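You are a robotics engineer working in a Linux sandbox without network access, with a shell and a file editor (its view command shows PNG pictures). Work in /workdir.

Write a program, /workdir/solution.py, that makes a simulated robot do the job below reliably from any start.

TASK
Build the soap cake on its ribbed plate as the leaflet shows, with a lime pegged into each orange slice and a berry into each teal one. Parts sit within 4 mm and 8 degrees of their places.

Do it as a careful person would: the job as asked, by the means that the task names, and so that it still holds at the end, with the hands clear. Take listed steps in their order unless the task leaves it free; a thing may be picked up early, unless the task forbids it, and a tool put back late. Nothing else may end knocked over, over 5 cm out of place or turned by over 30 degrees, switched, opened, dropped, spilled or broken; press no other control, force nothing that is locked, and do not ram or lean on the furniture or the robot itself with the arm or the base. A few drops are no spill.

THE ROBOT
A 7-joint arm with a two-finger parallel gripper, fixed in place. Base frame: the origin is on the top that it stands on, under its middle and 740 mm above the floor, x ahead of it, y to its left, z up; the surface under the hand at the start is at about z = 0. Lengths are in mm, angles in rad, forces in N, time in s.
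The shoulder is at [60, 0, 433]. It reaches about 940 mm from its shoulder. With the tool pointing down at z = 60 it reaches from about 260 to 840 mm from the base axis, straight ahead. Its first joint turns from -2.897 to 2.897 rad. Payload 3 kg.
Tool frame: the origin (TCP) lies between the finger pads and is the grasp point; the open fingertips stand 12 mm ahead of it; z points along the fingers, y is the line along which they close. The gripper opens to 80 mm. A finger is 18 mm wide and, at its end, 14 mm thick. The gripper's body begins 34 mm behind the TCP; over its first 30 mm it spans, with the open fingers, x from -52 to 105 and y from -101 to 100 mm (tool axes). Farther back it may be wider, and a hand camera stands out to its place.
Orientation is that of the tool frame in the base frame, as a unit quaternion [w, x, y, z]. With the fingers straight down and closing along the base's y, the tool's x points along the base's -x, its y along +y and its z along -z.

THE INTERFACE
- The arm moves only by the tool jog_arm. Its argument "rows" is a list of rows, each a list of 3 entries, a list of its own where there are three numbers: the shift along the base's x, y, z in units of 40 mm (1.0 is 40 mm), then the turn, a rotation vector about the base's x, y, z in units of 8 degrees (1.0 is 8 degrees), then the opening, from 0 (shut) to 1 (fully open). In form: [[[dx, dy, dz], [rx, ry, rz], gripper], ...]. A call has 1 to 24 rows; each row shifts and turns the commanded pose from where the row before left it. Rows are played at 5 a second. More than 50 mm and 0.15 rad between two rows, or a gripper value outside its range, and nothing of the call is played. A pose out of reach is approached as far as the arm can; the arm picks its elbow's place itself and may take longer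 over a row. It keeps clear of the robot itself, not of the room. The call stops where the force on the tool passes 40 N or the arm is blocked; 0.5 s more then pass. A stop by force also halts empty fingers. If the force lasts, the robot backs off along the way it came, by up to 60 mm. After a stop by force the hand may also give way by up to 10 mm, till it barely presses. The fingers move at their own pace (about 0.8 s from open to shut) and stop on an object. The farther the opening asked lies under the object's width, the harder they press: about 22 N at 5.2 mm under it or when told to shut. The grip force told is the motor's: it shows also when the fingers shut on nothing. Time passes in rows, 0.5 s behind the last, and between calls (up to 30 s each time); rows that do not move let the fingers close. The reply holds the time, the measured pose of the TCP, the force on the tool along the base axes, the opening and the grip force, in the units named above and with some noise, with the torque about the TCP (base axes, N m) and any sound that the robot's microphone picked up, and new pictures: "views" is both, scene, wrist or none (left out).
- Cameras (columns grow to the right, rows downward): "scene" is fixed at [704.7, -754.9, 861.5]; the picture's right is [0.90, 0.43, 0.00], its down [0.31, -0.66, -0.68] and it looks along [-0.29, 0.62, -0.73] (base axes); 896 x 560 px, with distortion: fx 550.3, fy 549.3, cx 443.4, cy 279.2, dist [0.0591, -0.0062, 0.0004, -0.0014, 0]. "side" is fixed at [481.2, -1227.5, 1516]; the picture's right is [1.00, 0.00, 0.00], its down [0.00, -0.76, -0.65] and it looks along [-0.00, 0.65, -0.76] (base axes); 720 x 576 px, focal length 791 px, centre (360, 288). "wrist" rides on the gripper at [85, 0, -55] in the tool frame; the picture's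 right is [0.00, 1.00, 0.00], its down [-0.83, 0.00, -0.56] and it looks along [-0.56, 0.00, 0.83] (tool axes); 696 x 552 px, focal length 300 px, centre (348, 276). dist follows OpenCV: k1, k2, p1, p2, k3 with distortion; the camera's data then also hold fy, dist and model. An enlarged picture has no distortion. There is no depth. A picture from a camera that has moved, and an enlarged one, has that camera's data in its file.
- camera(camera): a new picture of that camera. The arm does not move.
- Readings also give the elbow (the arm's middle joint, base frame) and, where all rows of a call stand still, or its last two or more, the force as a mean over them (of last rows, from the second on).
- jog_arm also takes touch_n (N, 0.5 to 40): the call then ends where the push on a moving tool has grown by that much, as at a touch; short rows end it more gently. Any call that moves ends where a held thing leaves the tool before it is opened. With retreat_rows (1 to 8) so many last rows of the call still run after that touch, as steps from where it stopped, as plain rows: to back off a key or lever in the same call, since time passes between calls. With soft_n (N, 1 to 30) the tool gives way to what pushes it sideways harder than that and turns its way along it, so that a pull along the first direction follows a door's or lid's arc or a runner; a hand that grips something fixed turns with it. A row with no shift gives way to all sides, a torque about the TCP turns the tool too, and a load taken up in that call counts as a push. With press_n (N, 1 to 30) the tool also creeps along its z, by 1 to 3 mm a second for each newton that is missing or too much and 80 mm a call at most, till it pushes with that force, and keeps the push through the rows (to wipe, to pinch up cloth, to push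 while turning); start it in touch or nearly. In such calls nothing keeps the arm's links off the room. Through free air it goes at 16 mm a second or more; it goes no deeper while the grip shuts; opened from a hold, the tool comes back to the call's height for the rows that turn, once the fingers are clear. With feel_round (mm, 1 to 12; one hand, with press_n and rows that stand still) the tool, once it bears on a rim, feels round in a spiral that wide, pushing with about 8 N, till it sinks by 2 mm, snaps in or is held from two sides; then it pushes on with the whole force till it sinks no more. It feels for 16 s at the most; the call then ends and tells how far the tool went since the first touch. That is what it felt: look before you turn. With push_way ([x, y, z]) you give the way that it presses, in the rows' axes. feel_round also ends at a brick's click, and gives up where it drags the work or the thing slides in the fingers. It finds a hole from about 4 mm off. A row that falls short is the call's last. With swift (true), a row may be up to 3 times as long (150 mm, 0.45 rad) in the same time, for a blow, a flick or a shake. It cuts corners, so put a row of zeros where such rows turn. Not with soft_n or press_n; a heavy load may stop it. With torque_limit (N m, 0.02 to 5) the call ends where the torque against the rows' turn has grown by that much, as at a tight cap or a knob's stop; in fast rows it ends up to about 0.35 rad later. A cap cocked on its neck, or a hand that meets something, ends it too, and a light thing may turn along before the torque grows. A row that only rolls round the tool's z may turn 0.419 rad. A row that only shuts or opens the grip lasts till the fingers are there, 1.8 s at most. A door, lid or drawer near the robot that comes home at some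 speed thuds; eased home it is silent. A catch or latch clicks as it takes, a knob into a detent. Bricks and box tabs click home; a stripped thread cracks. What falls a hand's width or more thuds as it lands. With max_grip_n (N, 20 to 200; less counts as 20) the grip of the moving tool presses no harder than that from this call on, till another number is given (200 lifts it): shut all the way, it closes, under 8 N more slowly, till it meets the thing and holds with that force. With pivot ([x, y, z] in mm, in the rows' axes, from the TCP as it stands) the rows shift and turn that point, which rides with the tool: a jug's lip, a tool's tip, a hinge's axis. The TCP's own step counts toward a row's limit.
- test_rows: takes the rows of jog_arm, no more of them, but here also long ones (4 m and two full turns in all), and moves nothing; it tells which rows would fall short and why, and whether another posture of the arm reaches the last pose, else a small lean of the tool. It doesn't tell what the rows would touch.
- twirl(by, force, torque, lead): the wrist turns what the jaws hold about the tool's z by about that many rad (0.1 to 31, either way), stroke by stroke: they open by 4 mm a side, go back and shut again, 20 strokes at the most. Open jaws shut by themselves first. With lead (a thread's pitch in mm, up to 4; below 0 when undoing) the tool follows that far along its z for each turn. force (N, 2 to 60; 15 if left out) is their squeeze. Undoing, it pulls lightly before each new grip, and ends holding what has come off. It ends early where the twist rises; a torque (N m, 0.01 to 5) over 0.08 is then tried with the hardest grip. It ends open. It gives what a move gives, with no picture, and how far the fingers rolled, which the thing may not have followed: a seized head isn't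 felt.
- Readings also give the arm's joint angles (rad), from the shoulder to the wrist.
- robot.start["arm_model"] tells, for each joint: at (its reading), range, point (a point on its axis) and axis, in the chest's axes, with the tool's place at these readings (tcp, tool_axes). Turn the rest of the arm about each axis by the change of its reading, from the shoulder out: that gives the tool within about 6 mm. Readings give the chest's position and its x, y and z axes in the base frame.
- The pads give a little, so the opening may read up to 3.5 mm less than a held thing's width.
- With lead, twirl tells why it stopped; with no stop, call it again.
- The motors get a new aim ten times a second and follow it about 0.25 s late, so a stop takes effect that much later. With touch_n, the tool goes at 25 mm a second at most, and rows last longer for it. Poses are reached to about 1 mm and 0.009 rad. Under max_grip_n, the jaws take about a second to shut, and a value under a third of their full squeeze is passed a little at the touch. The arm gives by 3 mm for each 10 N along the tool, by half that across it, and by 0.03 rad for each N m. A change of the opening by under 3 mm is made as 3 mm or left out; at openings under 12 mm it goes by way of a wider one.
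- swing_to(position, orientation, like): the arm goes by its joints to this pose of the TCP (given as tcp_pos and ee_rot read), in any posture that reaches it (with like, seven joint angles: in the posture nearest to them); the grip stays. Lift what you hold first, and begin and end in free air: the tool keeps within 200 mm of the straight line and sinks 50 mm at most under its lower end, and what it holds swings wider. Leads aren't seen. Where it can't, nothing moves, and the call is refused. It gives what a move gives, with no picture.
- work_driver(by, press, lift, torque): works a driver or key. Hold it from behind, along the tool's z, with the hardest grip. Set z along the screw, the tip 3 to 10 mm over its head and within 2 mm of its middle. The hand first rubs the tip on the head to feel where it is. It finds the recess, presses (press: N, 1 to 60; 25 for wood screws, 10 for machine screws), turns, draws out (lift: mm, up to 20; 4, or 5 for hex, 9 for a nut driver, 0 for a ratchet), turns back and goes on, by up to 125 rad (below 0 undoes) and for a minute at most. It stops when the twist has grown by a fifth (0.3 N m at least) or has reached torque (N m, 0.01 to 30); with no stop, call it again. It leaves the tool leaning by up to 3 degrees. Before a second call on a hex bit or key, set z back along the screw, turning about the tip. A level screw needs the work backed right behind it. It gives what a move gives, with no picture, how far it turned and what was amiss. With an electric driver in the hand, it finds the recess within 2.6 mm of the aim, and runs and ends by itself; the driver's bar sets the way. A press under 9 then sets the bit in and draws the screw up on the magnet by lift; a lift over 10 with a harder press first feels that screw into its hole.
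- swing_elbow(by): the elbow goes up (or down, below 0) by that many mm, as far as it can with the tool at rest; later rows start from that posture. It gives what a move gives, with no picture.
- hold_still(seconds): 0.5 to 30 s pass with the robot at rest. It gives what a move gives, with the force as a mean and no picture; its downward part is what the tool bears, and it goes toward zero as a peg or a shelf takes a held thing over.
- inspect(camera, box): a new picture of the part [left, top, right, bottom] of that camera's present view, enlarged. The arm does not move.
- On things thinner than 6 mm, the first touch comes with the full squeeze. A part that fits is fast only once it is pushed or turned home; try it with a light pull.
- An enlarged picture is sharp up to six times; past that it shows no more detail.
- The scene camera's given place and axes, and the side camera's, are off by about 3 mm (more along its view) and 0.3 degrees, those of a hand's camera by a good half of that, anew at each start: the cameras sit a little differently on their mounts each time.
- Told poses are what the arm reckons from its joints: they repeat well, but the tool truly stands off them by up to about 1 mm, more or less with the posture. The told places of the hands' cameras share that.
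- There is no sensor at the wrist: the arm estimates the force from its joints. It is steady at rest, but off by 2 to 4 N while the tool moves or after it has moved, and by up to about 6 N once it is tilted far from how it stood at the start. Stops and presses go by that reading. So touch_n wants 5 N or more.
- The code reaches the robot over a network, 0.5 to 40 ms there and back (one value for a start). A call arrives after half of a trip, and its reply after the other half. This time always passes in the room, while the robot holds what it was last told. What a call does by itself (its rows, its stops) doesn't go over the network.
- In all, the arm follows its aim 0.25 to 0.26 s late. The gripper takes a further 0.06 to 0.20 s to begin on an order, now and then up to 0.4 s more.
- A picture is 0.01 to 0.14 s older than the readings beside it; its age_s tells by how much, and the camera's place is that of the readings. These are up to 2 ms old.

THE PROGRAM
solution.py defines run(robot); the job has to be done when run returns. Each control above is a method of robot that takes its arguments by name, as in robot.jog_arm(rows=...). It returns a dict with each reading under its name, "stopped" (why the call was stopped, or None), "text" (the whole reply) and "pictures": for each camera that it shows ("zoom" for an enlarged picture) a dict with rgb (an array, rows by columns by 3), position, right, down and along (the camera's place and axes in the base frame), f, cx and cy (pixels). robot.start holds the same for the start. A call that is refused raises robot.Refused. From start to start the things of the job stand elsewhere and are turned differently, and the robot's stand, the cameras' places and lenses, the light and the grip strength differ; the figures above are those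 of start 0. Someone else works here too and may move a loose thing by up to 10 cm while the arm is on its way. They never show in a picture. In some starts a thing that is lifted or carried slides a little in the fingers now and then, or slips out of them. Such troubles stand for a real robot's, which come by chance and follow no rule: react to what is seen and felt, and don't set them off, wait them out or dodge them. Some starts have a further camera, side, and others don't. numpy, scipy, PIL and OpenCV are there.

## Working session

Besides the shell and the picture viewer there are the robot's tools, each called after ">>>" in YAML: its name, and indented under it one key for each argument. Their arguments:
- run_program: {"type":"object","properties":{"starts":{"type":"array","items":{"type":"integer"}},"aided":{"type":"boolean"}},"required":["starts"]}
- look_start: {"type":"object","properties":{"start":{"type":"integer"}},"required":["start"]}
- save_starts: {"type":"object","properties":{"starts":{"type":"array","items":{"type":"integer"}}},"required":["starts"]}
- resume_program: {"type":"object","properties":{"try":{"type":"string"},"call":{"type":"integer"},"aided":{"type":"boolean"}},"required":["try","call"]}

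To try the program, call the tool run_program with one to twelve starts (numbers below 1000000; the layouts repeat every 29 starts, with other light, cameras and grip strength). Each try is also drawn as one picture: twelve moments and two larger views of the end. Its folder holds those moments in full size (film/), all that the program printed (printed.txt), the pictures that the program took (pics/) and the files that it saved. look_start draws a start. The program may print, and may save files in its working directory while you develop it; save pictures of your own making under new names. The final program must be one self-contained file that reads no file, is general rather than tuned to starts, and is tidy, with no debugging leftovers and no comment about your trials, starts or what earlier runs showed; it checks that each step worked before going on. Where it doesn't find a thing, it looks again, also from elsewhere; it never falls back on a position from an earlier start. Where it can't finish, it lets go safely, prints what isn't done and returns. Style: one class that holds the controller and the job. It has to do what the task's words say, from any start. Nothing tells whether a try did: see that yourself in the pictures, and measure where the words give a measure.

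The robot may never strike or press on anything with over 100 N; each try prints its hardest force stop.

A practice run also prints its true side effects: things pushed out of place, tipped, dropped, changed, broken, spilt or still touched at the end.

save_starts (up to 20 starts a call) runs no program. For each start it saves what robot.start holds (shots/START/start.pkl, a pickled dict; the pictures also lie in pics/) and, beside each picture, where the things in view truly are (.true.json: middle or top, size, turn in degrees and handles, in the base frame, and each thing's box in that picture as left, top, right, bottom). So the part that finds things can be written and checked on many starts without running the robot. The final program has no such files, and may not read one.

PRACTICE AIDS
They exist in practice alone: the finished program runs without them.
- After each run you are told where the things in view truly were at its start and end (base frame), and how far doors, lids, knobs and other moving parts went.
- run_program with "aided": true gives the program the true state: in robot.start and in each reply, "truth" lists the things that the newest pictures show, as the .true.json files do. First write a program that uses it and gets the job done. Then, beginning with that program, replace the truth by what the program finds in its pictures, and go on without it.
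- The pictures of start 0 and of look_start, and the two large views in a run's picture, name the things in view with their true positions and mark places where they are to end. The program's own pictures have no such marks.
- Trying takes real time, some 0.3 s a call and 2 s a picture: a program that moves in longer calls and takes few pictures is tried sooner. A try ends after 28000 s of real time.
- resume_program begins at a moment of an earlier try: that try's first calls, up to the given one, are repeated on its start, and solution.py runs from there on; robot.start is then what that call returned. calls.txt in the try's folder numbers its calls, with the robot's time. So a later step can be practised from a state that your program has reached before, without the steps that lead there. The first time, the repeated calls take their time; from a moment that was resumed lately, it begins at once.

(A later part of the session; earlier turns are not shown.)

>>> run_program:
  starts: [1,2,6,9,11,12,17,21,22,24,27,28]

```text
start 1: the program ran to its end; ended at 881 s after 676 calls; force stops 0; side effects: sc core on the floor; picture: runs/015_start1/film.png
truly, at the start (base frame, mm): lemongrass soap slice middle [553.0, 213.0, 29.0], turned -68.0 degrees; pegged soap lime middle [175.0, 11.0, 16.0], turned -42.0 degrees; mint soap slice middle [444.0, 281.0, 23.0], turned -107.0 degrees; soap berry middle [201.0, 78.0, 9.0], turned -30.0 degrees; lemongrass soap slice middle [865.0, 212.0, 29.0], turned 43.0 degrees; pegged soap lime middle [173.0, -67.0, 25.0], turned -178.0 degrees; mint soap slice middle [577.0, 405.0, 24.0], turned -98.0 degrees; soap berry middle [409.0, -30.0, 26.0], turned -124.0 degrees; lemongrass soap slice middle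 [838.0, 332.0, 25.0], turned 155.0 degrees; pegged soap lime middle [483.0, -93.0, 25.0], turned -171.0 degrees; mint soap slice middle [664.0, 134.0, 29.0], turned -123.0 degrees; soap berry middle [368.0, -258.0, 26.0], turned -160.0 degrees; lemongrass soap slice middle [627.0, -15.0, 29.0], turned -45.0 degrees; pegged soap lime middle [533.0, -51.0, 25.0], turned -126.0 degrees; mint soap slice middle [738.0, 176.0, 29.0], turned -128.0 degrees; soap berry middle [496.0, -145.0, 26.0], turned 52.0 degrees
truly, at the end (base frame, mm): lemongrass soap slice middle [425.0, 47.0, 45.0], turned -136.0 degrees; pegged soap lime middle [175.0, 11.0, 16.0], turned -42.0 degrees; mint soap slice middle [522.0, 86.0, 45.0], turned 0.0 degrees; soap berry middle [201.0, 78.0, 9.0], turned -30.0 degrees; lemongrass soap slice middle [426.0, 127.0, 45.0], turned 135.0 degrees; pegged soap lime middle [173.0, -67.0, 25.0], turned -178.0 degrees; mint soap slice middle [465.0, 143.0, 45.0], turned 90.0 degrees; soap berry middle [409.0, -30.0, 26.0], turned -124.0 degrees; lemongrass soap slice middle [504.0, 48.0, 45.0], turned -46.0 degrees; pegged soap lime middle [483.0, -93.0, 25.0], turned -171.0 degrees; mint soap slice middle [410.0, 87.0, 45.0], turned 180.0 degrees; soap berry middle [368.0, -258.0, 26.0], turned -160.0 degrees; lemongrass soap slice middle [503.0, 124.0, 45.0], turned 45.0 degrees; pegged soap lime middle [533.0, -51.0, 25.0], turned -126.0 degrees; mint soap slice middle [465.0, 31.0, 45.0], turned -90.0 degrees; soap berry middle [496.0, -145.0, 26.0], turned 52.0 degrees
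1250s 20 setbacks; Not done: core, lime, lime, lime, lime, berry, berry, berry, berry, cream

start 2: the program ran to its end; ended at 484 s after 379 calls; force stops 0; side effects: none; picture: runs/015_start2/film.png
truly, at the start (base frame, mm): lemongrass soap slice middle [356.0, 219.0, 20.0], turned 63.0 degrees; pegged soap lime middle [160.0, -79.0, 25.0], turned 150.0 degrees; mint soap slice middle [776.0, 401.0, 24.0], turned -76.0 degrees; soap berry middle [209.0, -104.0, 26.0], turned -165.0 degrees; lemongrass soap slice middle [801.0, 114.0, 29.0], turned -132.0 degrees; pegged soap lime middle [224.0, -189.0, 25.0], turned 26.0 degrees; mint soap slice middle [578.0, 402.0, 24.0], turned 36.0 degrees; soap berry middle [503.0, -60.0, 26.0], turned 41.0 degrees; lemongrass soap slice middle [884.0, 211.0, 29.0], turned 28.0 degrees; pegged soap lime middle [445.0, -151.0, 16.0], turned -52.0 degrees; mint soap slice middle [641.0, 114.0, 29.0], turned 57.0 degrees; soap berry middle [395.0, -223.0, 26.0], turned 14.0 degrees; lemongrass soap slice middle [603.0, 182.0, 29.0], turned 135.0 degrees; pegged soap lime middle [465.0, -133.0, 25.0], turned 35.0 degrees; mint soap slice middle [691.0, 212.0, 29.0], turned -80.0 degrees; soap berry middle [554.0, 1.0, 26.0], turned 103.0 degrees
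truly, at the end (base frame, mm): lemongrass soap slice middle [504.0, 126.0, 45.0], turned 45.0 degrees; pegged soap lime middle [160.0, -79.0, 25.0], turned 150.0 degrees; mint soap slice middle [776.0, 401.0, 24.0], turned -75.0 degrees; soap berry middle [209.0, -104.0, 26.0], turned -165.0 degrees; lemongrass soap slice middle [425.0, 126.0, 45.0], turned 135.0 degrees; pegged soap lime middle [224.0, -189.0, 25.0], turned 26.0 degrees; mint soap slice middle [578.0, 402.0, 24.0], turned 36.0 degrees; soap berry middle [527.0, -120.0, 19.0], turned 20.0 degrees; lemongrass soap slice middle [917.0, 237.0, 28.0], turned 35.0 degrees; pegged soap lime middle [445.0, -151.0, 16.0], turned -52.0 degrees; mint soap slice middle [641.0, 114.0, 29.0], turned 57.0 degrees; soap berry middle [395.0, -223.0, 26.0], turned 14.0 degrees; lemongrass soap slice middle [426.0, 46.0, 45.0], turned -135.0 degrees; pegged soap lime middle [465.0, -133.0, 25.0], turned 35.0 degrees; mint soap slice middle [691.0, 212.0, 29.0], turned -80.0 degrees; soap berry middle [565.0, 266.0, 26.0], turned 146.0 degrees
745s 15 setbacks; Not done: orange, teal, teal, teal, teal, core, lime, lime, lime, lime, berry, berry, berry, berry, cream

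start 6: the program ran to its end; ended at 739 s after 616 calls; force stops 0; side effects: none; picture: runs/015_start6/film.png
truly, at the start (base frame, mm): lemongrass soap slice middle [567.0, 413.0, 20.0], turned 52.0 degrees; pegged soap lime middle [207.0, -4.0, 13.0], turned 139.0 degrees; mint soap slice middle [546.0, 255.0, 29.0], turned 171.0 degrees; soap berry middle [221.0, -170.0, 26.0], turned 18.0 degrees; lemongrass soap slice middle [732.0, 181.0, 29.0], turned 135.0 degrees; pegged soap lime middle [222.0, 52.0, 16.0], turned 52.0 degrees; mint soap slice middle [665.0, 374.0, 29.0], turned 135.0 degrees; soap berry middle [431.0, -60.0, 26.0], turned -37.0 degrees; lemongrass soap slice middle [883.0, 216.0, 29.0], turned 79.0 degrees; pegged soap lime middle [496.0, -129.0, 25.0], turned 0.0 degrees; mint soap slice middle [558.0, -63.0, 29.0], turned 115.0 degrees; soap berry middle [380.0, -240.0, 26.0], turned -91.0 degrees; lemongrass soap slice middle [603.0, 182.0, 29.0], turned 135.0 degrees; pegged soap lime middle [419.0, -101.0, 29.0], turned -135.0 degrees; mint soap slice middle [817.0, 150.0, 29.0], turned 116.0 degrees; soap berry middle [445.0, -168.0, 26.0], turned 2.0 degrees
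truly, at the end (base frame, mm): lemongrass soap slice middle [506.0, 126.0, 45.0], turned 45.0 degrees; pegged soap lime middle [206.0, -4.0, 13.0], turned 140.0 degrees; mint soap slice middle [409.0, 87.0, 45.0], turned -180.0 degrees; soap berry middle [221.0, -170.0, 26.0], turned 18.0 degrees; lemongrass soap slice middle [426.0, 127.0, 45.0], turned 135.0 degrees; pegged soap lime middle [206.0, 32.0, 7.0], turned -54.0 degrees; mint soap slice middle [466.0, 142.0, 45.0], turned 90.0 degrees; soap berry middle [431.0, -60.0, 26.0], turned -37.0 degrees; lemongrass soap slice middle [505.0, 46.0, 45.0], turned -45.0 degrees; pegged soap lime middle [508.0, 128.0, 69.0], turned -45.0 degrees; mint soap slice middle [466.0, 30.0, 45.0], turned -90.0 degrees; soap berry middle [380.0, -240.0, 26.0], turned -91.0 degrees; lemongrass soap slice middle [426.0, 47.0, 45.0], turned -135.0 degrees; pegged soap lime middle [424.0, 46.0, 69.0], turned 134.0 degrees; mint soap slice middle [521.0, 86.0, 45.0], turned 0.0 degrees; soap berry middle [445.0, -168.0, 26.0], turned 2.0 degrees
1171s 16 setbacks; Not done: lime, lime, berry, berry, berry, berry, cream

start 9: the program ran to its end; ended at 1723 s after 1458 calls; force stops 1, the hardest at 40 N; side effects: none; picture: runs/015_start9/film.png
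truly, at the start (base frame, mm): lemongrass soap slice middle [392.0, 422.0, 20.0], turned -123.0 degrees; pegged soap lime middle [342.0, 159.0, 16.0], turned -41.0 degrees; mint soap slice middle [546.0, 239.0, 29.0], turned -96.0 degrees; soap berry middle [281.0, 112.0, 17.0], turned 35.0 degrees; lemongrass soap slice middle [696.0, 209.0, 29.0], turned -66.0 degrees; pegged soap lime middle [226.0, -150.0, 25.0], turned -104.0 degrees; mint soap slice middle [697.0, 465.0, 27.0], turned 65.0 degrees; soap berry middle [454.0, -168.0, 26.0], turned 76.0 degrees; lemongrass soap slice middle [730.0, 309.0, 29.0], turned 135.0 degrees; pegged soap lime middle [527.0, -74.0, 25.0], turned 75.0 degrees; mint soap slice middle [586.0, -28.0, 29.0], turned 158.0 degrees; soap berry middle [398.0, -261.0, 26.0], turned -25.0 degrees; lemongrass soap slice middle [603.0, 182.0, 29.0], turned 135.0 degrees; pegged soap lime middle [409.0, -43.0, 25.0], turned -115.0 degrees; mint soap slice middle [828.0, 154.0, 29.0], turned 178.0 degrees; soap berry middle [469.0, -84.0, 26.0], turned 71.0 degrees
truly, at the end (base frame, mm): lemongrass soap slice middle [506.0, 126.0, 45.0], turned 44.0 degrees; pegged soap lime middle [508.0, 44.0, 69.0], turned -135.0 degrees; mint soap slice middle [465.0, 30.0, 45.0], turned -90.0 degrees; soap berry middle [466.0, 145.0, 70.0], turned 128.0 degrees; lemongrass soap slice middle [506.0, 47.0, 45.0], turned -45.0 degrees; pegged soap lime middle [426.0, 127.0, 69.0], turned 45.0 degrees; mint soap slice middle [522.0, 86.0, 45.0], turned 0.0 degrees; soap berry middle [525.0, 85.0, 70.0], turned 97.0 degrees; lemongrass soap slice middle [427.0, 126.0, 45.0], turned 135.0 degrees; pegged soap lime middle [507.0, 127.0, 69.0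], turned 134.0 degrees; mint soap slice middle [466.0, 143.0, 45.0], turned 90.0 degrees; soap berry middle [466.0, 27.0, 70.0], turned -133.0 degrees; lemongrass soap slice middle [427.0, 47.0, 45.0], turned -135.0 degrees; pegged soap lime middle [426.0, 45.0, 69.0], turned -44.0 degrees; mint soap slice middle [410.0, 86.0, 45.0], turned -180.0 degrees; soap berry middle [407.0, 86.0, 70.0], turned 67.0 degrees
2523s 1 setbacks; The cake is complete.

start 11: the program ran to its end; ended at 671 s after 644 calls; force stops 0; side effects: none; picture: runs/015_start11/film.png
truly, at the start (base frame, mm): lemongrass soap slice middle [564.0, 208.0, 29.0], turned 81.0 degrees; pegged soap lime middle [228.0, 24.0, 16.0], turned -95.0 degrees; mint soap slice middle [392.0, 309.0, 20.0], turned -117.0 degrees; soap berry middle [233.0, -174.0, 26.0], turned 77.0 degrees; lemongrass soap slice middle [740.0, 169.0, 29.0], turned -10.0 degrees; pegged soap lime middle [380.0, 186.0, 16.0], turned -21.0 degrees; mint soap slice middle [666.0, 419.0, 29.0], turned 136.0 degrees; soap berry middle [453.0, -208.0, 26.0], turned 146.0 degrees; lemongrass soap slice middle [782.0, 340.0, 29.0], turned -38.0 degrees; pegged soap lime middle [394.0, -15.0, 25.0], turned 32.0 degrees; mint soap slice middle [628.0, 28.0, 29.0], turned 151.0 degrees; soap berry middle [328.0, -236.0, 26.0], turned 49.0 degrees; lemongrass soap slice middle [617.0, 147.0, 29.0], turned 136.0 degrees; pegged soap lime middle [451.0, -63.0, 16.0], turned -60.0 degrees; mint soap slice middle [667.0, 246.0, 29.0], turned 135.0 degrees; soap berry middle [402.0, -175.0, 26.0], turned -161.0 degrees
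truly, at the end (base frame, mm): lemongrass soap slice middle [426.0, 47.0, 45.0], turned -134.0 degrees; pegged soap lime middle [236.0, 40.0, 8.0], turned -77.0 degrees; mint soap slice middle [466.0, 31.0, 45.0], turned -91.0 degrees; soap berry middle [233.0, -174.0, 26.0], turned 77.0 degrees; lemongrass soap slice middle [505.0, 47.0, 45.0], turned -46.0 degrees; pegged soap lime middle [506.0, 128.0, 69.0], turned -45.0 degrees; mint soap slice middle [521.0, 87.0, 45.0], turned 0.0 degrees; soap berry middle [453.0, -208.0, 26.0], turned 146.0 degrees; lemongrass soap slice middle [425.0, 126.0, 45.0], turned 135.0 degrees; pegged soap lime middle [425.0, 46.0, 69.0], turned 134.0 degrees; mint soap slice middle [466.0, 143.0, 45.0], turned 90.0 degrees; soap berry middle [328.0, -236.0, 26.0], turned 49.0 degrees; lemongrass soap slice middle [504.0, 125.0, 45.0], turned 45.0 degrees; pegged soap lime middle [451.0, -63.0, 16.0], turned -60.0 degrees; mint soap slice middle [410.0, 86.0, 45.0], turned -179.0 degrees; soap berry middle [402.0, -175.0, 26.0], turned -161.0 degrees
1147s 15 setbacks; Not done: lime, lime, berry, berry, berry, berry, cream

start 12: the program ran to its end; ended at 3849 s after 2897 calls; force stops 0; side effects: none; picture: runs/015_start12/film.png
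truly, at the start (base frame, mm): lemongrass soap slice middle [568.0, 190.0, 29.0], turned 117.0 degrees; pegged soap lime middle [179.0, -38.0, 25.0], turned 162.0 degrees; mint soap slice middle [347.0, 247.0, 20.0], turned 132.0 degrees; soap berry middle [174.0, -157.0, 18.0], turned -47.0 degrees; lemongrass soap slice middle [732.0, 181.0, 29.0], turned 135.0 degrees; pegged soap lime middle [224.0, 5.0, 25.0], turned 106.0 degrees; mint soap slice middle [426.0, 322.0, 20.0], turned -25.0 degrees; soap berry middle [403.0, -26.0, 26.0], turned 90.0 degrees; lemongrass soap slice middle [663.0, 225.0, 29.0], turned 35.0 degrees; pegged soap lime middle [379.0, -141.0, 29.0], turned 74.0 degrees; mint soap slice middle [662.0, 103.0, 29.0], turned 49.0 degrees; soap berry middle [250.0, -204.0, 26.0], turned -64.0 degrees; lemongrass soap slice middle [600.0, 2.0, 29.0], turned 70.0 degrees; pegged soap lime middle [438.0, -49.0, 16.0], turned -154.0 degrees; mint soap slice middle [805.0, 360.0, 26.0], turned 59.0 degrees; soap berry middle [507.0, -67.0, 26.0], turned -103.0 degrees
truly, at the end (base frame, mm): lemongrass soap slice middle [505.0, 47.0, 45.0], turned -45.0 degrees; pegged soap lime middle [162.0, -36.0, 10.0], turned -24.0 degrees; mint soap slice middle [520.0, 86.0, 45.0], turned 0.0 degrees; soap berry middle [174.0, -157.0, 18.0], turned -47.0 degrees; lemongrass soap slice middle [425.0, 126.0, 45.0], turned 135.0 degrees; pegged soap lime middle [424.0, 44.0, 69.0], turned -46.0 degrees; mint soap slice middle [409.0, 87.0, 45.0], turned 180.0 degrees; soap berry middle [570.0, 286.0, 26.0], turned 90.0 degrees; lemongrass soap slice middle [504.0, 126.0, 45.0], turned 45.0 degrees; pegged soap lime middle [505.0, 128.0, 69.0], turned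 134.0 degrees; mint soap slice middle [464.0, 142.0, 45.0], turned 90.0 degrees; soap berry middle [250.0, -204.0, 26.0], turned -64.0 degrees; lemongrass soap slice middle [426.0, 45.0, 45.0], turned -135.0 degrees; pegged soap lime middle [436.0, -297.0, 7.0], turned -122.0 degrees; mint soap slice middle [465.0, 30.0, 45.0], turned -91.0 degrees; soap berry middle [507.0, -67.0, 26.0], turned -103.0 degrees
5140s 16 setbacks; Not done: lime, lime, berry, berry, berry, berry, cream

start 17: the program ran to its end; ended at 7291 s after 3498 calls; force stops 0; side effects: none; picture: runs/015_start17/film.png
truly, at the start (base frame, mm): lemongrass soap slice middle [168.0, 364.0, 29.0], turned 23.0 degrees; pegged soap lime middle [179.0, -117.0, 25.0], turned 37.0 degrees; mint soap slice middle [84.0, 537.0, 20.0], turned -138.0 degrees; soap berry middle [235.0, 64.0, 26.0], turned 116.0 degrees; lemongrass soap slice middle [389.0, 445.0, 29.0], turned -180.0 degrees; pegged soap lime middle [284.0, -149.0, 25.0], turned -83.0 degrees; mint soap slice middle [277.0, 563.0, 29.0], turned -126.0 degrees; soap berry middle [410.0, 284.0, 26.0], turned -85.0 degrees; lemongrass soap slice middle [488.0, 448.0, 29.0], turned -172.0 degrees; pegged soap lime middle [345.0, 77.0, 16.0], turned 1.0 degrees; mint soap slice middle [437.0, 361.0, 29.0], turned -150.0 degrees; soap berry middle [354.0, -162.0, 26.0], turned 89.0 degrees; lemongrass soap slice middle [297.0, 355.0, 29.0], turned -180.0 degrees; pegged soap lime middle [452.0, 112.0, 25.0], turned -99.0 degrees; mint soap slice middle [306.0, 462.0, 29.0], turned 140.0 degrees; soap berry middle [423.0, 204.0, 26.0], turned 119.0 degrees
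truly, at the end (base frame, mm): lemongrass soap slice middle [211.0, 190.0, 45.0], turned -180.0 degrees; pegged soap lime middle [179.0, -117.0, 25.0], turned 37.0 degrees; mint soap slice middle [203.0, 475.0, 29.0], turned 150.0 degrees; soap berry middle [235.0, 64.0, 26.0], turned 116.0 degrees; lemongrass soap slice middle [324.0, 190.0, 45.0], turned 0.0 degrees; pegged soap lime middle [284.0, -149.0, 25.0], turned -83.0 degrees; mint soap slice middle [307.0, 230.0, 45.0], turned 45.0 degrees; soap berry middle [410.0, 284.0, 26.0], turned -85.0 degrees; lemongrass soap slice middle [267.0, 246.0, 45.0], turned 90.0 degrees; pegged soap lime middle [345.0, 77.0, 16.0], turned 1.0 degrees; mint soap slice middle [229.0, 229.0, 45.0], turned 135.0 degrees; soap berry middle [354.0, -162.0, 26.0], turned 89.0 degrees; lemongrass soap slice middle [268.0, 134.0, 45.0], turned -90.0 degrees; pegged soap lime middle [452.0, 112.0, 25.0], turned -99.0 degrees; mint soap slice middle [307.0, 151.0, 45.0], turned -45.0 degrees; soap berry middle [423.0, 204.0, 26.0], turned 119.0 degrees
14709s 4 setbacks; Not done: teal, core, lime, lime, lime, lime, berry, berry, berry, berry, cream

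start 21: the program ran to its end; ended at 4805 s after 3312 calls; force stops 0; side effects: none; picture: runs/015_start21/film.png
truly, at the start (base frame, mm): lemongrass soap slice middle [346.0, 239.0, 20.0], turned 48.0 degrees; pegged soap lime middle [167.0, -37.0, 16.0], turned 78.0 degrees; mint soap slice middle [456.0, 446.0, 20.0], turned -50.0 degrees; soap berry middle [293.0, 148.0, 17.0], turned -37.0 degrees; lemongrass soap slice middle [754.0, 177.0, 29.0], turned 146.0 degrees; pegged soap lime middle [246.0, 62.0, 8.0], turned 155.0 degrees; mint soap slice middle [601.0, 284.0, 29.0], turned 151.0 degrees; soap berry middle [501.0, -67.0, 26.0], turned -9.0 degrees; lemongrass soap slice middle [840.0, 333.0, 25.0], turned 171.0 degrees; pegged soap lime middle [506.0, -144.0, 25.0], turned 97.0 degrees; mint soap slice middle [605.0, -18.0, 29.0], turned 32.0 degrees; soap berry middle [385.0, -211.0, 26.0], turned 114.0 degrees; lemongrass soap slice middle [645.0, 157.0, 29.0], turned 49.0 degrees; pegged soap lime middle [473.0, -131.0, 16.0], turned -68.0 degrees; mint soap slice middle [667.0, 246.0, 29.0], turned 135.0 degrees; soap berry middle [404.0, -3.0, 26.0], turned -96.0 degrees
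truly, at the end (base frame, mm): lemongrass soap slice middle [425.0, 46.0, 45.0], turned -134.0 degrees; pegged soap lime middle [167.0, -37.0, 16.0], turned 78.0 degrees; mint soap slice middle [465.0, 29.0, 45.0], turned -90.0 degrees; soap berry middle [293.0, 148.0, 17.0], turned -37.0 degrees; lemongrass soap slice middle [426.0, 125.0, 45.0], turned 135.0 degrees; pegged soap lime middle [569.0, 285.0, 16.0], turned 79.0 degrees; mint soap slice middle [410.0, 86.0, 45.0], turned -179.0 degrees; soap berry middle [501.0, -67.0, 26.0], turned -9.0 degrees; lemongrass soap slice middle [505.0, 46.0, 45.0], turned -45.0 degrees; pegged soap lime middle [505.0, 126.0, 69.0], turned -45.0 degrees; mint soap slice middle [521.0, 86.0, 45.0], turned 0.0 degrees; soap berry middle [385.0, -211.0, 26.0], turned 114.0 degrees; lemongrass soap slice middle [504.0, 125.0, 45.0], turned 45.0 degrees; pegged soap lime middle [473.0, -131.0, 16.0], turned -68.0 degrees; mint soap slice middle [465.0, 142.0, 45.0], turned 90.0 degrees; soap berry middle [404.0, -3.0, 26.0], turned -96.0 degrees
6147s 2 setbacks; Not done: lime, lime, lime, berry, berry, berry, berry, cream

start 22: the program ran to its end; ended at 4778 s after 3468 calls; force stops 0; side effects: none; picture: runs/015_start22/film.png
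truly, at the start (base frame, mm): lemongrass soap slice middle [551.0, 233.0, 29.0], turned -42.0 degrees; pegged soap lime middle [356.0, 26.0, 16.0], turned -39.0 degrees; mint soap slice middle [732.0, 439.0, 25.0], turned -79.0 degrees; soap berry middle [199.0, -127.0, 26.0], turned 128.0 degrees; lemongrass soap slice middle [880.0, 240.0, 29.0], turned 152.0 degrees; pegged soap lime middle [214.0, 6.0, 14.0], turned -44.0 degrees; mint soap slice middle [605.0, 413.0, 27.0], turned -168.0 degrees; soap berry middle [486.0, -152.0, 26.0], turned 69.0 degrees; lemongrass soap slice middle [802.0, 154.0, 29.0], turned -44.0 degrees; pegged soap lime middle [327.0, -88.0, 29.0], turned -135.0 degrees; mint soap slice middle [697.0, 125.0, 29.0], turned 172.0 degrees; soap berry middle [378.0, -208.0, 26.0], turned -78.0 degrees; lemongrass soap slice middle [648.0, 219.0, 29.0], turned 49.0 degrees; pegged soap lime middle [430.0, -59.0, 25.0], turned 24.0 degrees; mint soap slice middle [718.0, 271.0, 29.0], turned 149.0 degrees; soap berry middle [505.0, -93.0, 26.0], turned -98.0 degrees
truly, at the end (base frame, mm): lemongrass soap slice middle [426.0, 47.0, 45.0], turned -136.0 degrees; pegged soap lime middle [356.0, 26.0, 16.0], turned -39.0 degrees; mint soap slice middle [466.0, 141.0, 45.0], turned 90.0 degrees; soap berry middle [199.0, -127.0, 26.0], turned 128.0 degrees; lemongrass soap slice middle [506.0, 46.0, 45.0], turned -45.0 degrees; pegged soap lime middle [554.0, 294.0, 16.0], turned 71.0 degrees; mint soap slice middle [466.0, 30.0, 45.0], turned -90.0 degrees; soap berry middle [486.0, -152.0, 26.0], turned 69.0 degrees; lemongrass soap slice middle [427.0, 126.0, 45.0], turned 135.0 degrees; pegged soap lime middle [425.0, 45.0, 69.0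], turned -45.0 degrees; mint soap slice middle [521.0, 87.0, 45.0], turned 0.0 degrees; soap berry middle [378.0, -208.0, 26.0], turned -78.0 degrees; lemongrass soap slice middle [505.0, 125.0, 45.0], turned 45.0 degrees; pegged soap lime middle [508.0, 127.0, 69.0], turned 134.0 degrees; mint soap slice middle [410.0, 86.0, 45.0], turned 180.0 degrees; soap berry middle [505.0, -93.0, 26.0], turned -98.0 degrees
6343s 1 setbacks; Not done: lime, lime, berry, berry, berry, berry, cream

start 24: the program ran to its end; ended at 7063 s after 3607 calls; force stops 0; side effects: none; picture: runs/015_start24/film.png
truly, at the start (base frame, mm): lemongrass soap slice middle [205.0, 355.0, 29.0], turned 180.0 degrees; pegged soap lime middle [166.0, -6.0, 25.0], turned 15.0 degrees; mint soap slice middle [175.0, 437.0, 29.0], turned 2.0 degrees; soap berry middle [177.0, -97.0, 26.0], turned 36.0 degrees; lemongrass soap slice middle [468.0, 531.0, 29.0], turned 2.0 degrees; pegged soap lime middle [257.0, -144.0, 25.0], turned -158.0 degrees; mint soap slice middle [172.0, 592.0, 29.0], turned -35.0 degrees; soap berry middle [442.0, 287.0, 26.0], turned 174.0 degrees; lemongrass soap slice middle [312.0, 488.0, 29.0], turned -6.0 degrees; pegged soap lime middle [391.0, 65.0, 25.0], turned 73.0 degrees; mint soap slice middle [432.0, 402.0, 29.0], turned -72.0 degrees; soap berry middle [456.0, -46.0, 26.0], turned -88.0 degrees; lemongrass soap slice middle [285.0, 347.0, 29.0], turned 57.0 degrees; pegged soap lime middle [423.0, 222.0, 25.0], turned -179.0 degrees; mint soap slice middle [316.0, 631.0, 24.0], turned -7.0 degrees; soap berry middle [443.0, -2.0, 26.0], turned 151.0 degrees
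truly, at the end (base frame, mm): lemongrass soap slice middle [212.0, 191.0, 45.0], turned 180.0 degrees; pegged soap lime middle [166.0, -6.0, 25.0], turned 15.0 degrees; mint soap slice middle [203.0, 475.0, 29.0], turned -2.0 degrees; soap berry middle [177.0, -97.0, 26.0], turned 35.0 degrees; lemongrass soap slice middle [324.0, 190.0, 45.0], turned 0.0 degrees; pegged soap lime middle [257.0, -144.0, 25.0], turned -158.0 degrees; mint soap slice middle [307.0, 230.0, 45.0], turned 44.0 degrees; soap berry middle [442.0, 287.0, 26.0], turned 174.0 degrees; lemongrass soap slice middle [269.0, 247.0, 45.0], turned 90.0 degrees; pegged soap lime middle [391.0, 65.0, 25.0], turned 73.0 degrees; mint soap slice middle [229.0, 230.0, 45.0], turned 135.0 degrees; soap berry middle [456.0, -46.0, 26.0], turned -88.0 degrees; lemongrass soap slice middle [268.0, 135.0, 45.0], turned -91.0 degrees; pegged soap lime middle [423.0, 222.0, 25.0], turned -179.0 degrees; mint soap slice middle [307.0, 150.0, 45.0], turned -45.0 degrees; soap berry middle [443.0, -2.0, 26.0], turned 150.0 degrees
13892s 8 setbacks; Not done: teal, core, lime, lime, lime, lime, berry, berry, berry, berry, cream

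start 27: the program ran to its end; ended at 1018 s after 851 calls; force stops 0; side effects: none; picture: runs/015_start27/film.png
truly, at the start (base frame, mm): lemongrass soap slice middle [491.0, 343.0, 20.0], turned 52.0 degrees; pegged soap lime middle [427.0, 213.0, 25.0], turned 135.0 degrees; mint soap slice middle [585.0, 286.0, 29.0], turned -42.0 degrees; soap berry middle [200.0, 45.0, 9.0], turned 50.0 degrees; lemongrass soap slice middle [826.0, 172.0, 29.0], turned -135.0 degrees; pegged soap lime middle [182.0, -29.0, 14.0], turned -43.0 degrees; mint soap slice middle [713.0, 414.0, 29.0], turned -136.0 degrees; soap berry middle [593.0, -62.0, 26.0], turned 80.0 degrees; lemongrass soap slice middle [693.0, 222.0, 29.0], turned -154.0 degrees; pegged soap lime middle [477.0, -138.0, 25.0], turned -53.0 degrees; mint soap slice middle [739.0, 109.0, 29.0], turned -143.0 degrees; soap berry middle [267.0, -177.0, 26.0], turned -46.0 degrees; lemongrass soap slice middle [603.0, 182.0, 29.0], turned 135.0 degrees; pegged soap lime middle [518.0, -68.0, 25.0], turned -157.0 degrees; mint soap slice middle [812.0, 349.0, 27.0], turned 70.0 degrees; soap berry middle [581.0, -19.0, 26.0], turned 29.0 degrees
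truly, at the end (base frame, mm): lemongrass soap slice middle [505.0, 125.0, 45.0], turned 46.0 degrees; pegged soap lime middle [508.0, 45.0, 69.0], turned -135.0 degrees; mint soap slice middle [466.0, 143.0, 45.0], turned 90.0 degrees; soap berry middle [200.0, 45.0, 9.0], turned 50.0 degrees; lemongrass soap slice middle [506.0, 46.0, 45.0], turned -45.0 degrees; pegged soap lime middle [182.0, -48.0, 25.0], turned 35.0 degrees; mint soap slice middle [410.0, 86.0, 45.0], turned -180.0 degrees; soap berry middle [593.0, -62.0, 26.0], turned 80.0 degrees; lemongrass soap slice middle [426.0, 47.0, 45.0], turned -134.0 degrees; pegged soap lime middle [425.0, 46.0, 69.0], turned 134.0 degrees; mint soap slice middle [465.0, 30.0, 45.0], turned -90.0 degrees; soap berry middle [267.0, -177.0, 26.0], turned -46.0 degrees; lemongrass soap slice middle [426.0, 126.0, 45.0], turned 135.0 degrees; pegged soap lime middle [508.0, 127.0, 69.0], turned -45.0 degrees; mint soap slice middle [521.0, 86.0, 45.0], turned 0.0 degrees; soap berry middle [581.0, -19.0, 26.0], turned 29.0 degrees
1535s 15 setbacks; Not done: lime, berry, berry, berry, berry, cream

start 28: the program ran to its end; ended at 447 s after 365 calls; force stops 0; side effects: none; picture: runs/015_start28/film.png
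truly, at the start (base frame, mm): lemongrass soap slice middle [531.0, 378.0, 29.0], turned -175.0 degrees; pegged soap lime middle [195.0, 86.0, 16.0], turned 167.0 degrees; mint soap slice middle [614.0, 557.0, 20.0], turned -77.0 degrees; soap berry middle [274.0, 167.0, 17.0], turned 179.0 degrees; lemongrass soap slice middle [767.0, 287.0, 29.0], turned 135.0 degrees; pegged soap lime middle [221.0, -45.0, 25.0], turned 100.0 degrees; mint soap slice middle [644.0, 435.0, 29.0], turned 39.0 degrees; soap berry middle [507.0, 87.0, 18.0], turned -46.0 degrees; lemongrass soap slice middle [870.0, 257.0, 29.0], turned 124.0 degrees; pegged soap lime middle [542.0, -16.0, 25.0], turned -71.0 degrees; mint soap slice middle [600.0, 86.0, 29.0], turned -162.0 degrees; soap berry middle [379.0, -140.0, 26.0], turned 15.0 degrees; lemongrass soap slice middle [724.0, 194.0, 29.0], turned -61.0 degrees; pegged soap lime middle [509.0, -64.0, 25.0], turned -135.0 degrees; mint soap slice middle [702.0, 352.0, 29.0], turned 135.0 degrees; soap berry middle [415.0, -35.0, 30.0], turned -135.0 degrees
truly, at the end (base frame, mm): lemongrass soap slice middle [462.0, 232.0, 45.0], turned 135.0 degrees; pegged soap lime middle [195.0, 86.0, 16.0], turned 167.0 degrees; mint soap slice middle [614.0, 557.0, 20.0], turned -77.0 degrees; soap berry middle [274.0, 167.0, 17.0], turned 179.0 degrees; lemongrass soap slice middle [461.0, 153.0, 45.0], turned -136.0 degrees; pegged soap lime middle [221.0, -45.0, 25.0], turned 100.0 degrees; mint soap slice middle [644.0, 435.0, 29.0], turned 39.0 degrees; soap berry middle [507.0, 87.0, 18.0], turned -46.0 degrees; lemongrass soap slice middle [918.0, 252.0, 20.0], turned 117.0 degrees; pegged soap lime middle [542.0, -16.0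, 25.0], turned -71.0 degrees; mint soap slice middle [600.0, 86.0, 29.0], turned -162.0 degrees; soap berry middle [379.0, -140.0, 26.0], turned 15.0 degrees; lemongrass soap slice middle [540.0, 153.0, 45.0], turned -44.0 degrees; pegged soap lime middle [509.0, -64.0, 25.0], turned -135.0 degrees; mint soap slice middle [702.0, 352.0, 29.0], turned 135.0 degrees; soap berry middle [415.0, -35.0, 30.0], turned -135.0 degrees
704s 15 setbacks; Not done: orange, teal, teal, teal, teal, core, lime, lime, lime, lime, berry, berry, berry, berry, cream
```

```bash
cd /workdir; python3 tmp/lg.py 015 1 2 28 -m 26
```

```text
== 015_start1
 116 PICK orange [838. 332.7 24. ] t17 h155 cost 7.4 w54/80 [824. 343. 33.] lean 42 cam 39 sl 12 -> [504. 126. 25.] 2s #19 call 137
   167 fit check_load orange #22 d [-1.1 -0. 3.3] r [-0.4 -1. 0.7] sup 0.92
   167 ### Setback: a orange part slid in the fingers.
 179 PICK orange [864.6 212.1 28.2] t0 h43 cost 3.6 w54/80 [866. 221. 44.] lean 37 cam 37 sl 0 -> [504. 126. 25.] 0s #25 call 175
   198 stopped jog_arm stopped in row 5: the held thing left the tool; the commanded pose is now the measured one [-0.4, 0.2, -1.4]
   205 SEARCH [865. 221. 95.] {'orange': 1}
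   238 rec orange [865.2 214.4 28.7] t0 h47 sup 0.78 n3 #27
   238 ### Setback: a orange part slipped out of the fingers.
 238 PICK orange [865.2 214.4 28.7] t0 h47 cost 3.7 w54/80 [866. 223. 44.] lean 38 cam 38 sl -0 -> [504. 126. 25.] 0s #28 call 214
   265 fit check_load orange #31 d [-2.4 0.1 -1.2] r [-0.2 -7.4 0.1] sup 0.58
   265 ### Setback: a orange part slid in the fingers.
   274 descend [416. 128. 62.] lean 44 cam 44 sl 0 to -0.7 short 1.9 err [ 0.5 -0.5] 0.3deg F [ 0.5 -0.3 -0.5] STOP
   277 descend [415. 128. 63.] lean 45 cam 45 sl 0 to -0.7 short 2.1 err [ 1.4 -0.2] 0.3deg F [ 2.2 1.3 -2.4] STOP
       (x3 more)
 293 PICK orange [627.4 -13.6 28.2] t0 h-45 cost 0.8 w54/80 [631. -24. 36.] lean 8 cam -8 sl 0 -> [504. 126. 25.] 1s #38 call 261
   307 stopped jog_arm stopped in row 6: the held thing left the tool; the commanded pose is now the measured one [1.3, -0.2, -1.6]
   314 SEARCH [630. -24. 95.] {'orange': 1}
   348 rec orange [630.9 -14.9 29.3] t0 h-49 sup 0.88 n3 #40
   348 ### Setback: a orange part slipped out of the fingers.
 445 PICK teal [444.1 282.1 23.4] t11 h-107 cost 1.1 w53/79 [442. 284. 40.] lean 11 cam 10 sl 4 -> [409. 87. 25.] 1s #56 call 370
   458 descend to 0.0 short 16.0 err [0.2 0.9] 0.1deg F [ 0.2 -0.5 -2.6] STOP
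   460 SEARCH [447. 279. 4.] {'teal': 1}
   511 rec teal [476.6 333.3 20.4] t0 h-113 sup 0.82 n3 #58
   511 ### Setback: the fingers missed a teal part.
 613 PICK core [714.1 281.5 37.5] t0 h-4 cost 0.0 w54/80 [714. 282. 64.] lean 0 cam 0 sl 0 -> [465. 87. 25.] 0s #74 call 487
   632 stopped swing_to the held thing left the tool; the commanded pose is now the measured one [-1.3, -1.4, -1.5]
... 34 more; last:    881 ### Not done: core, lime, lime, lime, lime, berry, berry, berry, berry, cream
== 015_start2
   135 REFUSED swing_to it found no way there; nothing moved [0.24, -0.3, -0.74, 2.91, 2.6, -0.44, 0.79] [0.88, -0.25, -1.09, 2.9, 2.46, -0.34, 0.64]
   136 REFUSED swing_to it found no way there; nothing moved [0.24, -0.3, -0.74, 2.91, 2.6, -0.44, 0.79] [0.88, -0.25, -1.09, 2.9, 2.46, -0.34, 0.64]
   151 rec lime [ 224.1 -172.7 40. ] t14 h0 sup 0.00 n3 #12
   151 survey 17 plate [465.1 86.3] corr [-1.2 4.2 0.4] gains [1. 1. 1.1]
   151 SEARCH [505. 46. 0.] {'lime': 1}
   198 rec lime [ 465.3 -133.2 25.9] t0 h35 sup 0.84 n3 #19
 293 PICK orange [884.1 211.1 28.2] t0 h28 cost 4.4 ROUGH w58/80 [858. 204. 41.] lean 30 cam 30 sl 0 -> [565. 266. 9.] 2s #35 call 250
   311 stopped jog_arm stopped in row 1: the held thing left the tool; the commanded pose is now the measured one [1.1, 1.8, -0.4]
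   316 SEARCH [883. 211. 9.] {'orange': 1}
   342 rec orange [911.3 227. 28.5] t0 h39 sup 0.95 n3 #37
   342 ### Setback: the fingers missed a orange part.
 342 PICK orange [911.3 227. 28.5] t0 h39 cost 7.7 ROUGH w56/80 [879. 222. 51.] lean 37 cam 37 sl 0 -> [565. 266. 9.] 1s #38 call 284
   365 SEARCH [911. 227. 9.] {'orange': 1}
   385 rec orange [917.6 237.2 27.7] t22 h35 sup 0.86 n3 #40
   385 ### Setback: the fingers missed a orange part.
 385 PICK berry [553.4 0.5 25.8] t0 h-7 cost 0.0 w20/46 [553. 0. 35.] lean 0 cam -0 sl 0 -> [565. 266. 9.] 1s #41 call 316
   433 rec berry [564.7 265.5 25.7] t0 h8 sup 0.96 n3 #45
 433 PICK berry [502.5 -60.3 25.8] t0 h-3 cost 0.0 w20/46 [502. -60. 35.] lean 0 cam -0 sl -0 -> [ 325. -309. 9.] 1s #46 call 351
   441 fit pick berry #47 d [0. 0. 0.] r [0. 0. 0.] sup 0.00
   441 SEARCH [502. -60. 9.] {'berry': 1}
   474 rec berry [ 526.4 -120.5 19.2] t90 h-119 sup 0.97 n3 #48
   474 ### Setback: a berry part is not where it was.
   474 ### Setback: no grasp for any orange part.
   474 ### Setback: no grasp for any orange part.
       (x10 more)
   484 ### Not done: orange, teal, teal, teal, teal, core, lime, lime, lime, lime, berry, berry, berry, berry, cream
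== 015_start28
 209 PICK orange [871.1 257.3 28.4] t0 h124 cost 8.4 ROUGH w61/69 [844. 260. 51.] lean 38 cam 37 sl 0 -> [566. 352. 9.] 2s #34 call 195
   230 SEARCH [870. 257. 9.] {'orange': 1}
   263 rec orange [891.5 257.5 26.5] t17 h123 sup 0.89 n3 #36
   263 ### Setback: the fingers missed a orange part.
 263 PICK core [847.3 350.6 37.7] t0 h-1 cost 4.4 w54/80 [844. 350. 65.] lean 38 cam 38 sl 0 -> [566. 352. 9.] 1s #37 call 230
   319 rec core [ 361. -203.4 37.6] t0 h-3 sup 1.01 n3 #41
 319 PICK orange [891.5 257.5 26.5] t17 h123 cost 10.0 ROUGH w66/80 [870. 266. 49.] lean 45 cam 45 sl 0 -> [562. 356. 17.] 2s #42 call 267
   346 SEARCH [887. 262. 8.] {'orange': 1}
   357 ### Setback: the fingers missed a orange part.
   357 SEARCH [342. -46. 0.] {'orange': 1}
   361 REFUSED swing_to it found no way there; nothing moved [-0.2, -0.26, 0.34, 2.27, 0.35, 1.25, 0.61] [-0.61, -0.9, 0.57, 2.99, 0.58, 1.27, 0.24]
   362 REFUSED swing_to it found no way there; nothing moved [-0.12, -0.25, 0.26, 2.27, 0.33, 1.25, 0.62] [-0.61, -0.9, 0.57, 2.99, 0.58, 1.27, 0.24]
       (x8 more)
   380 ### Setback: not found yet: orange.
   380 SEARCH [399. 293. 0.] {'orange': 1}
   393 ### Setback: not found yet: orange.
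   393 SEARCH [682. 10. 0.] {'orange': 1}
   403 ### Setback: not found yet: orange.
   403 SEARCH [541. 152. 0.] {'orange': 1}
   436 rec orange [917.9 251.9 19.9] t0 h117 sup 0.74 n3 #44
   436 ### Setback: no grasp for any orange part.
   436 ### Setback: no grasp for any orange part.
       (x8 more)
   447 ### Not done: orange, teal, teal, teal, teal, core, lime, lime, lime, lime, berry, berry, berry, berry, cream
```

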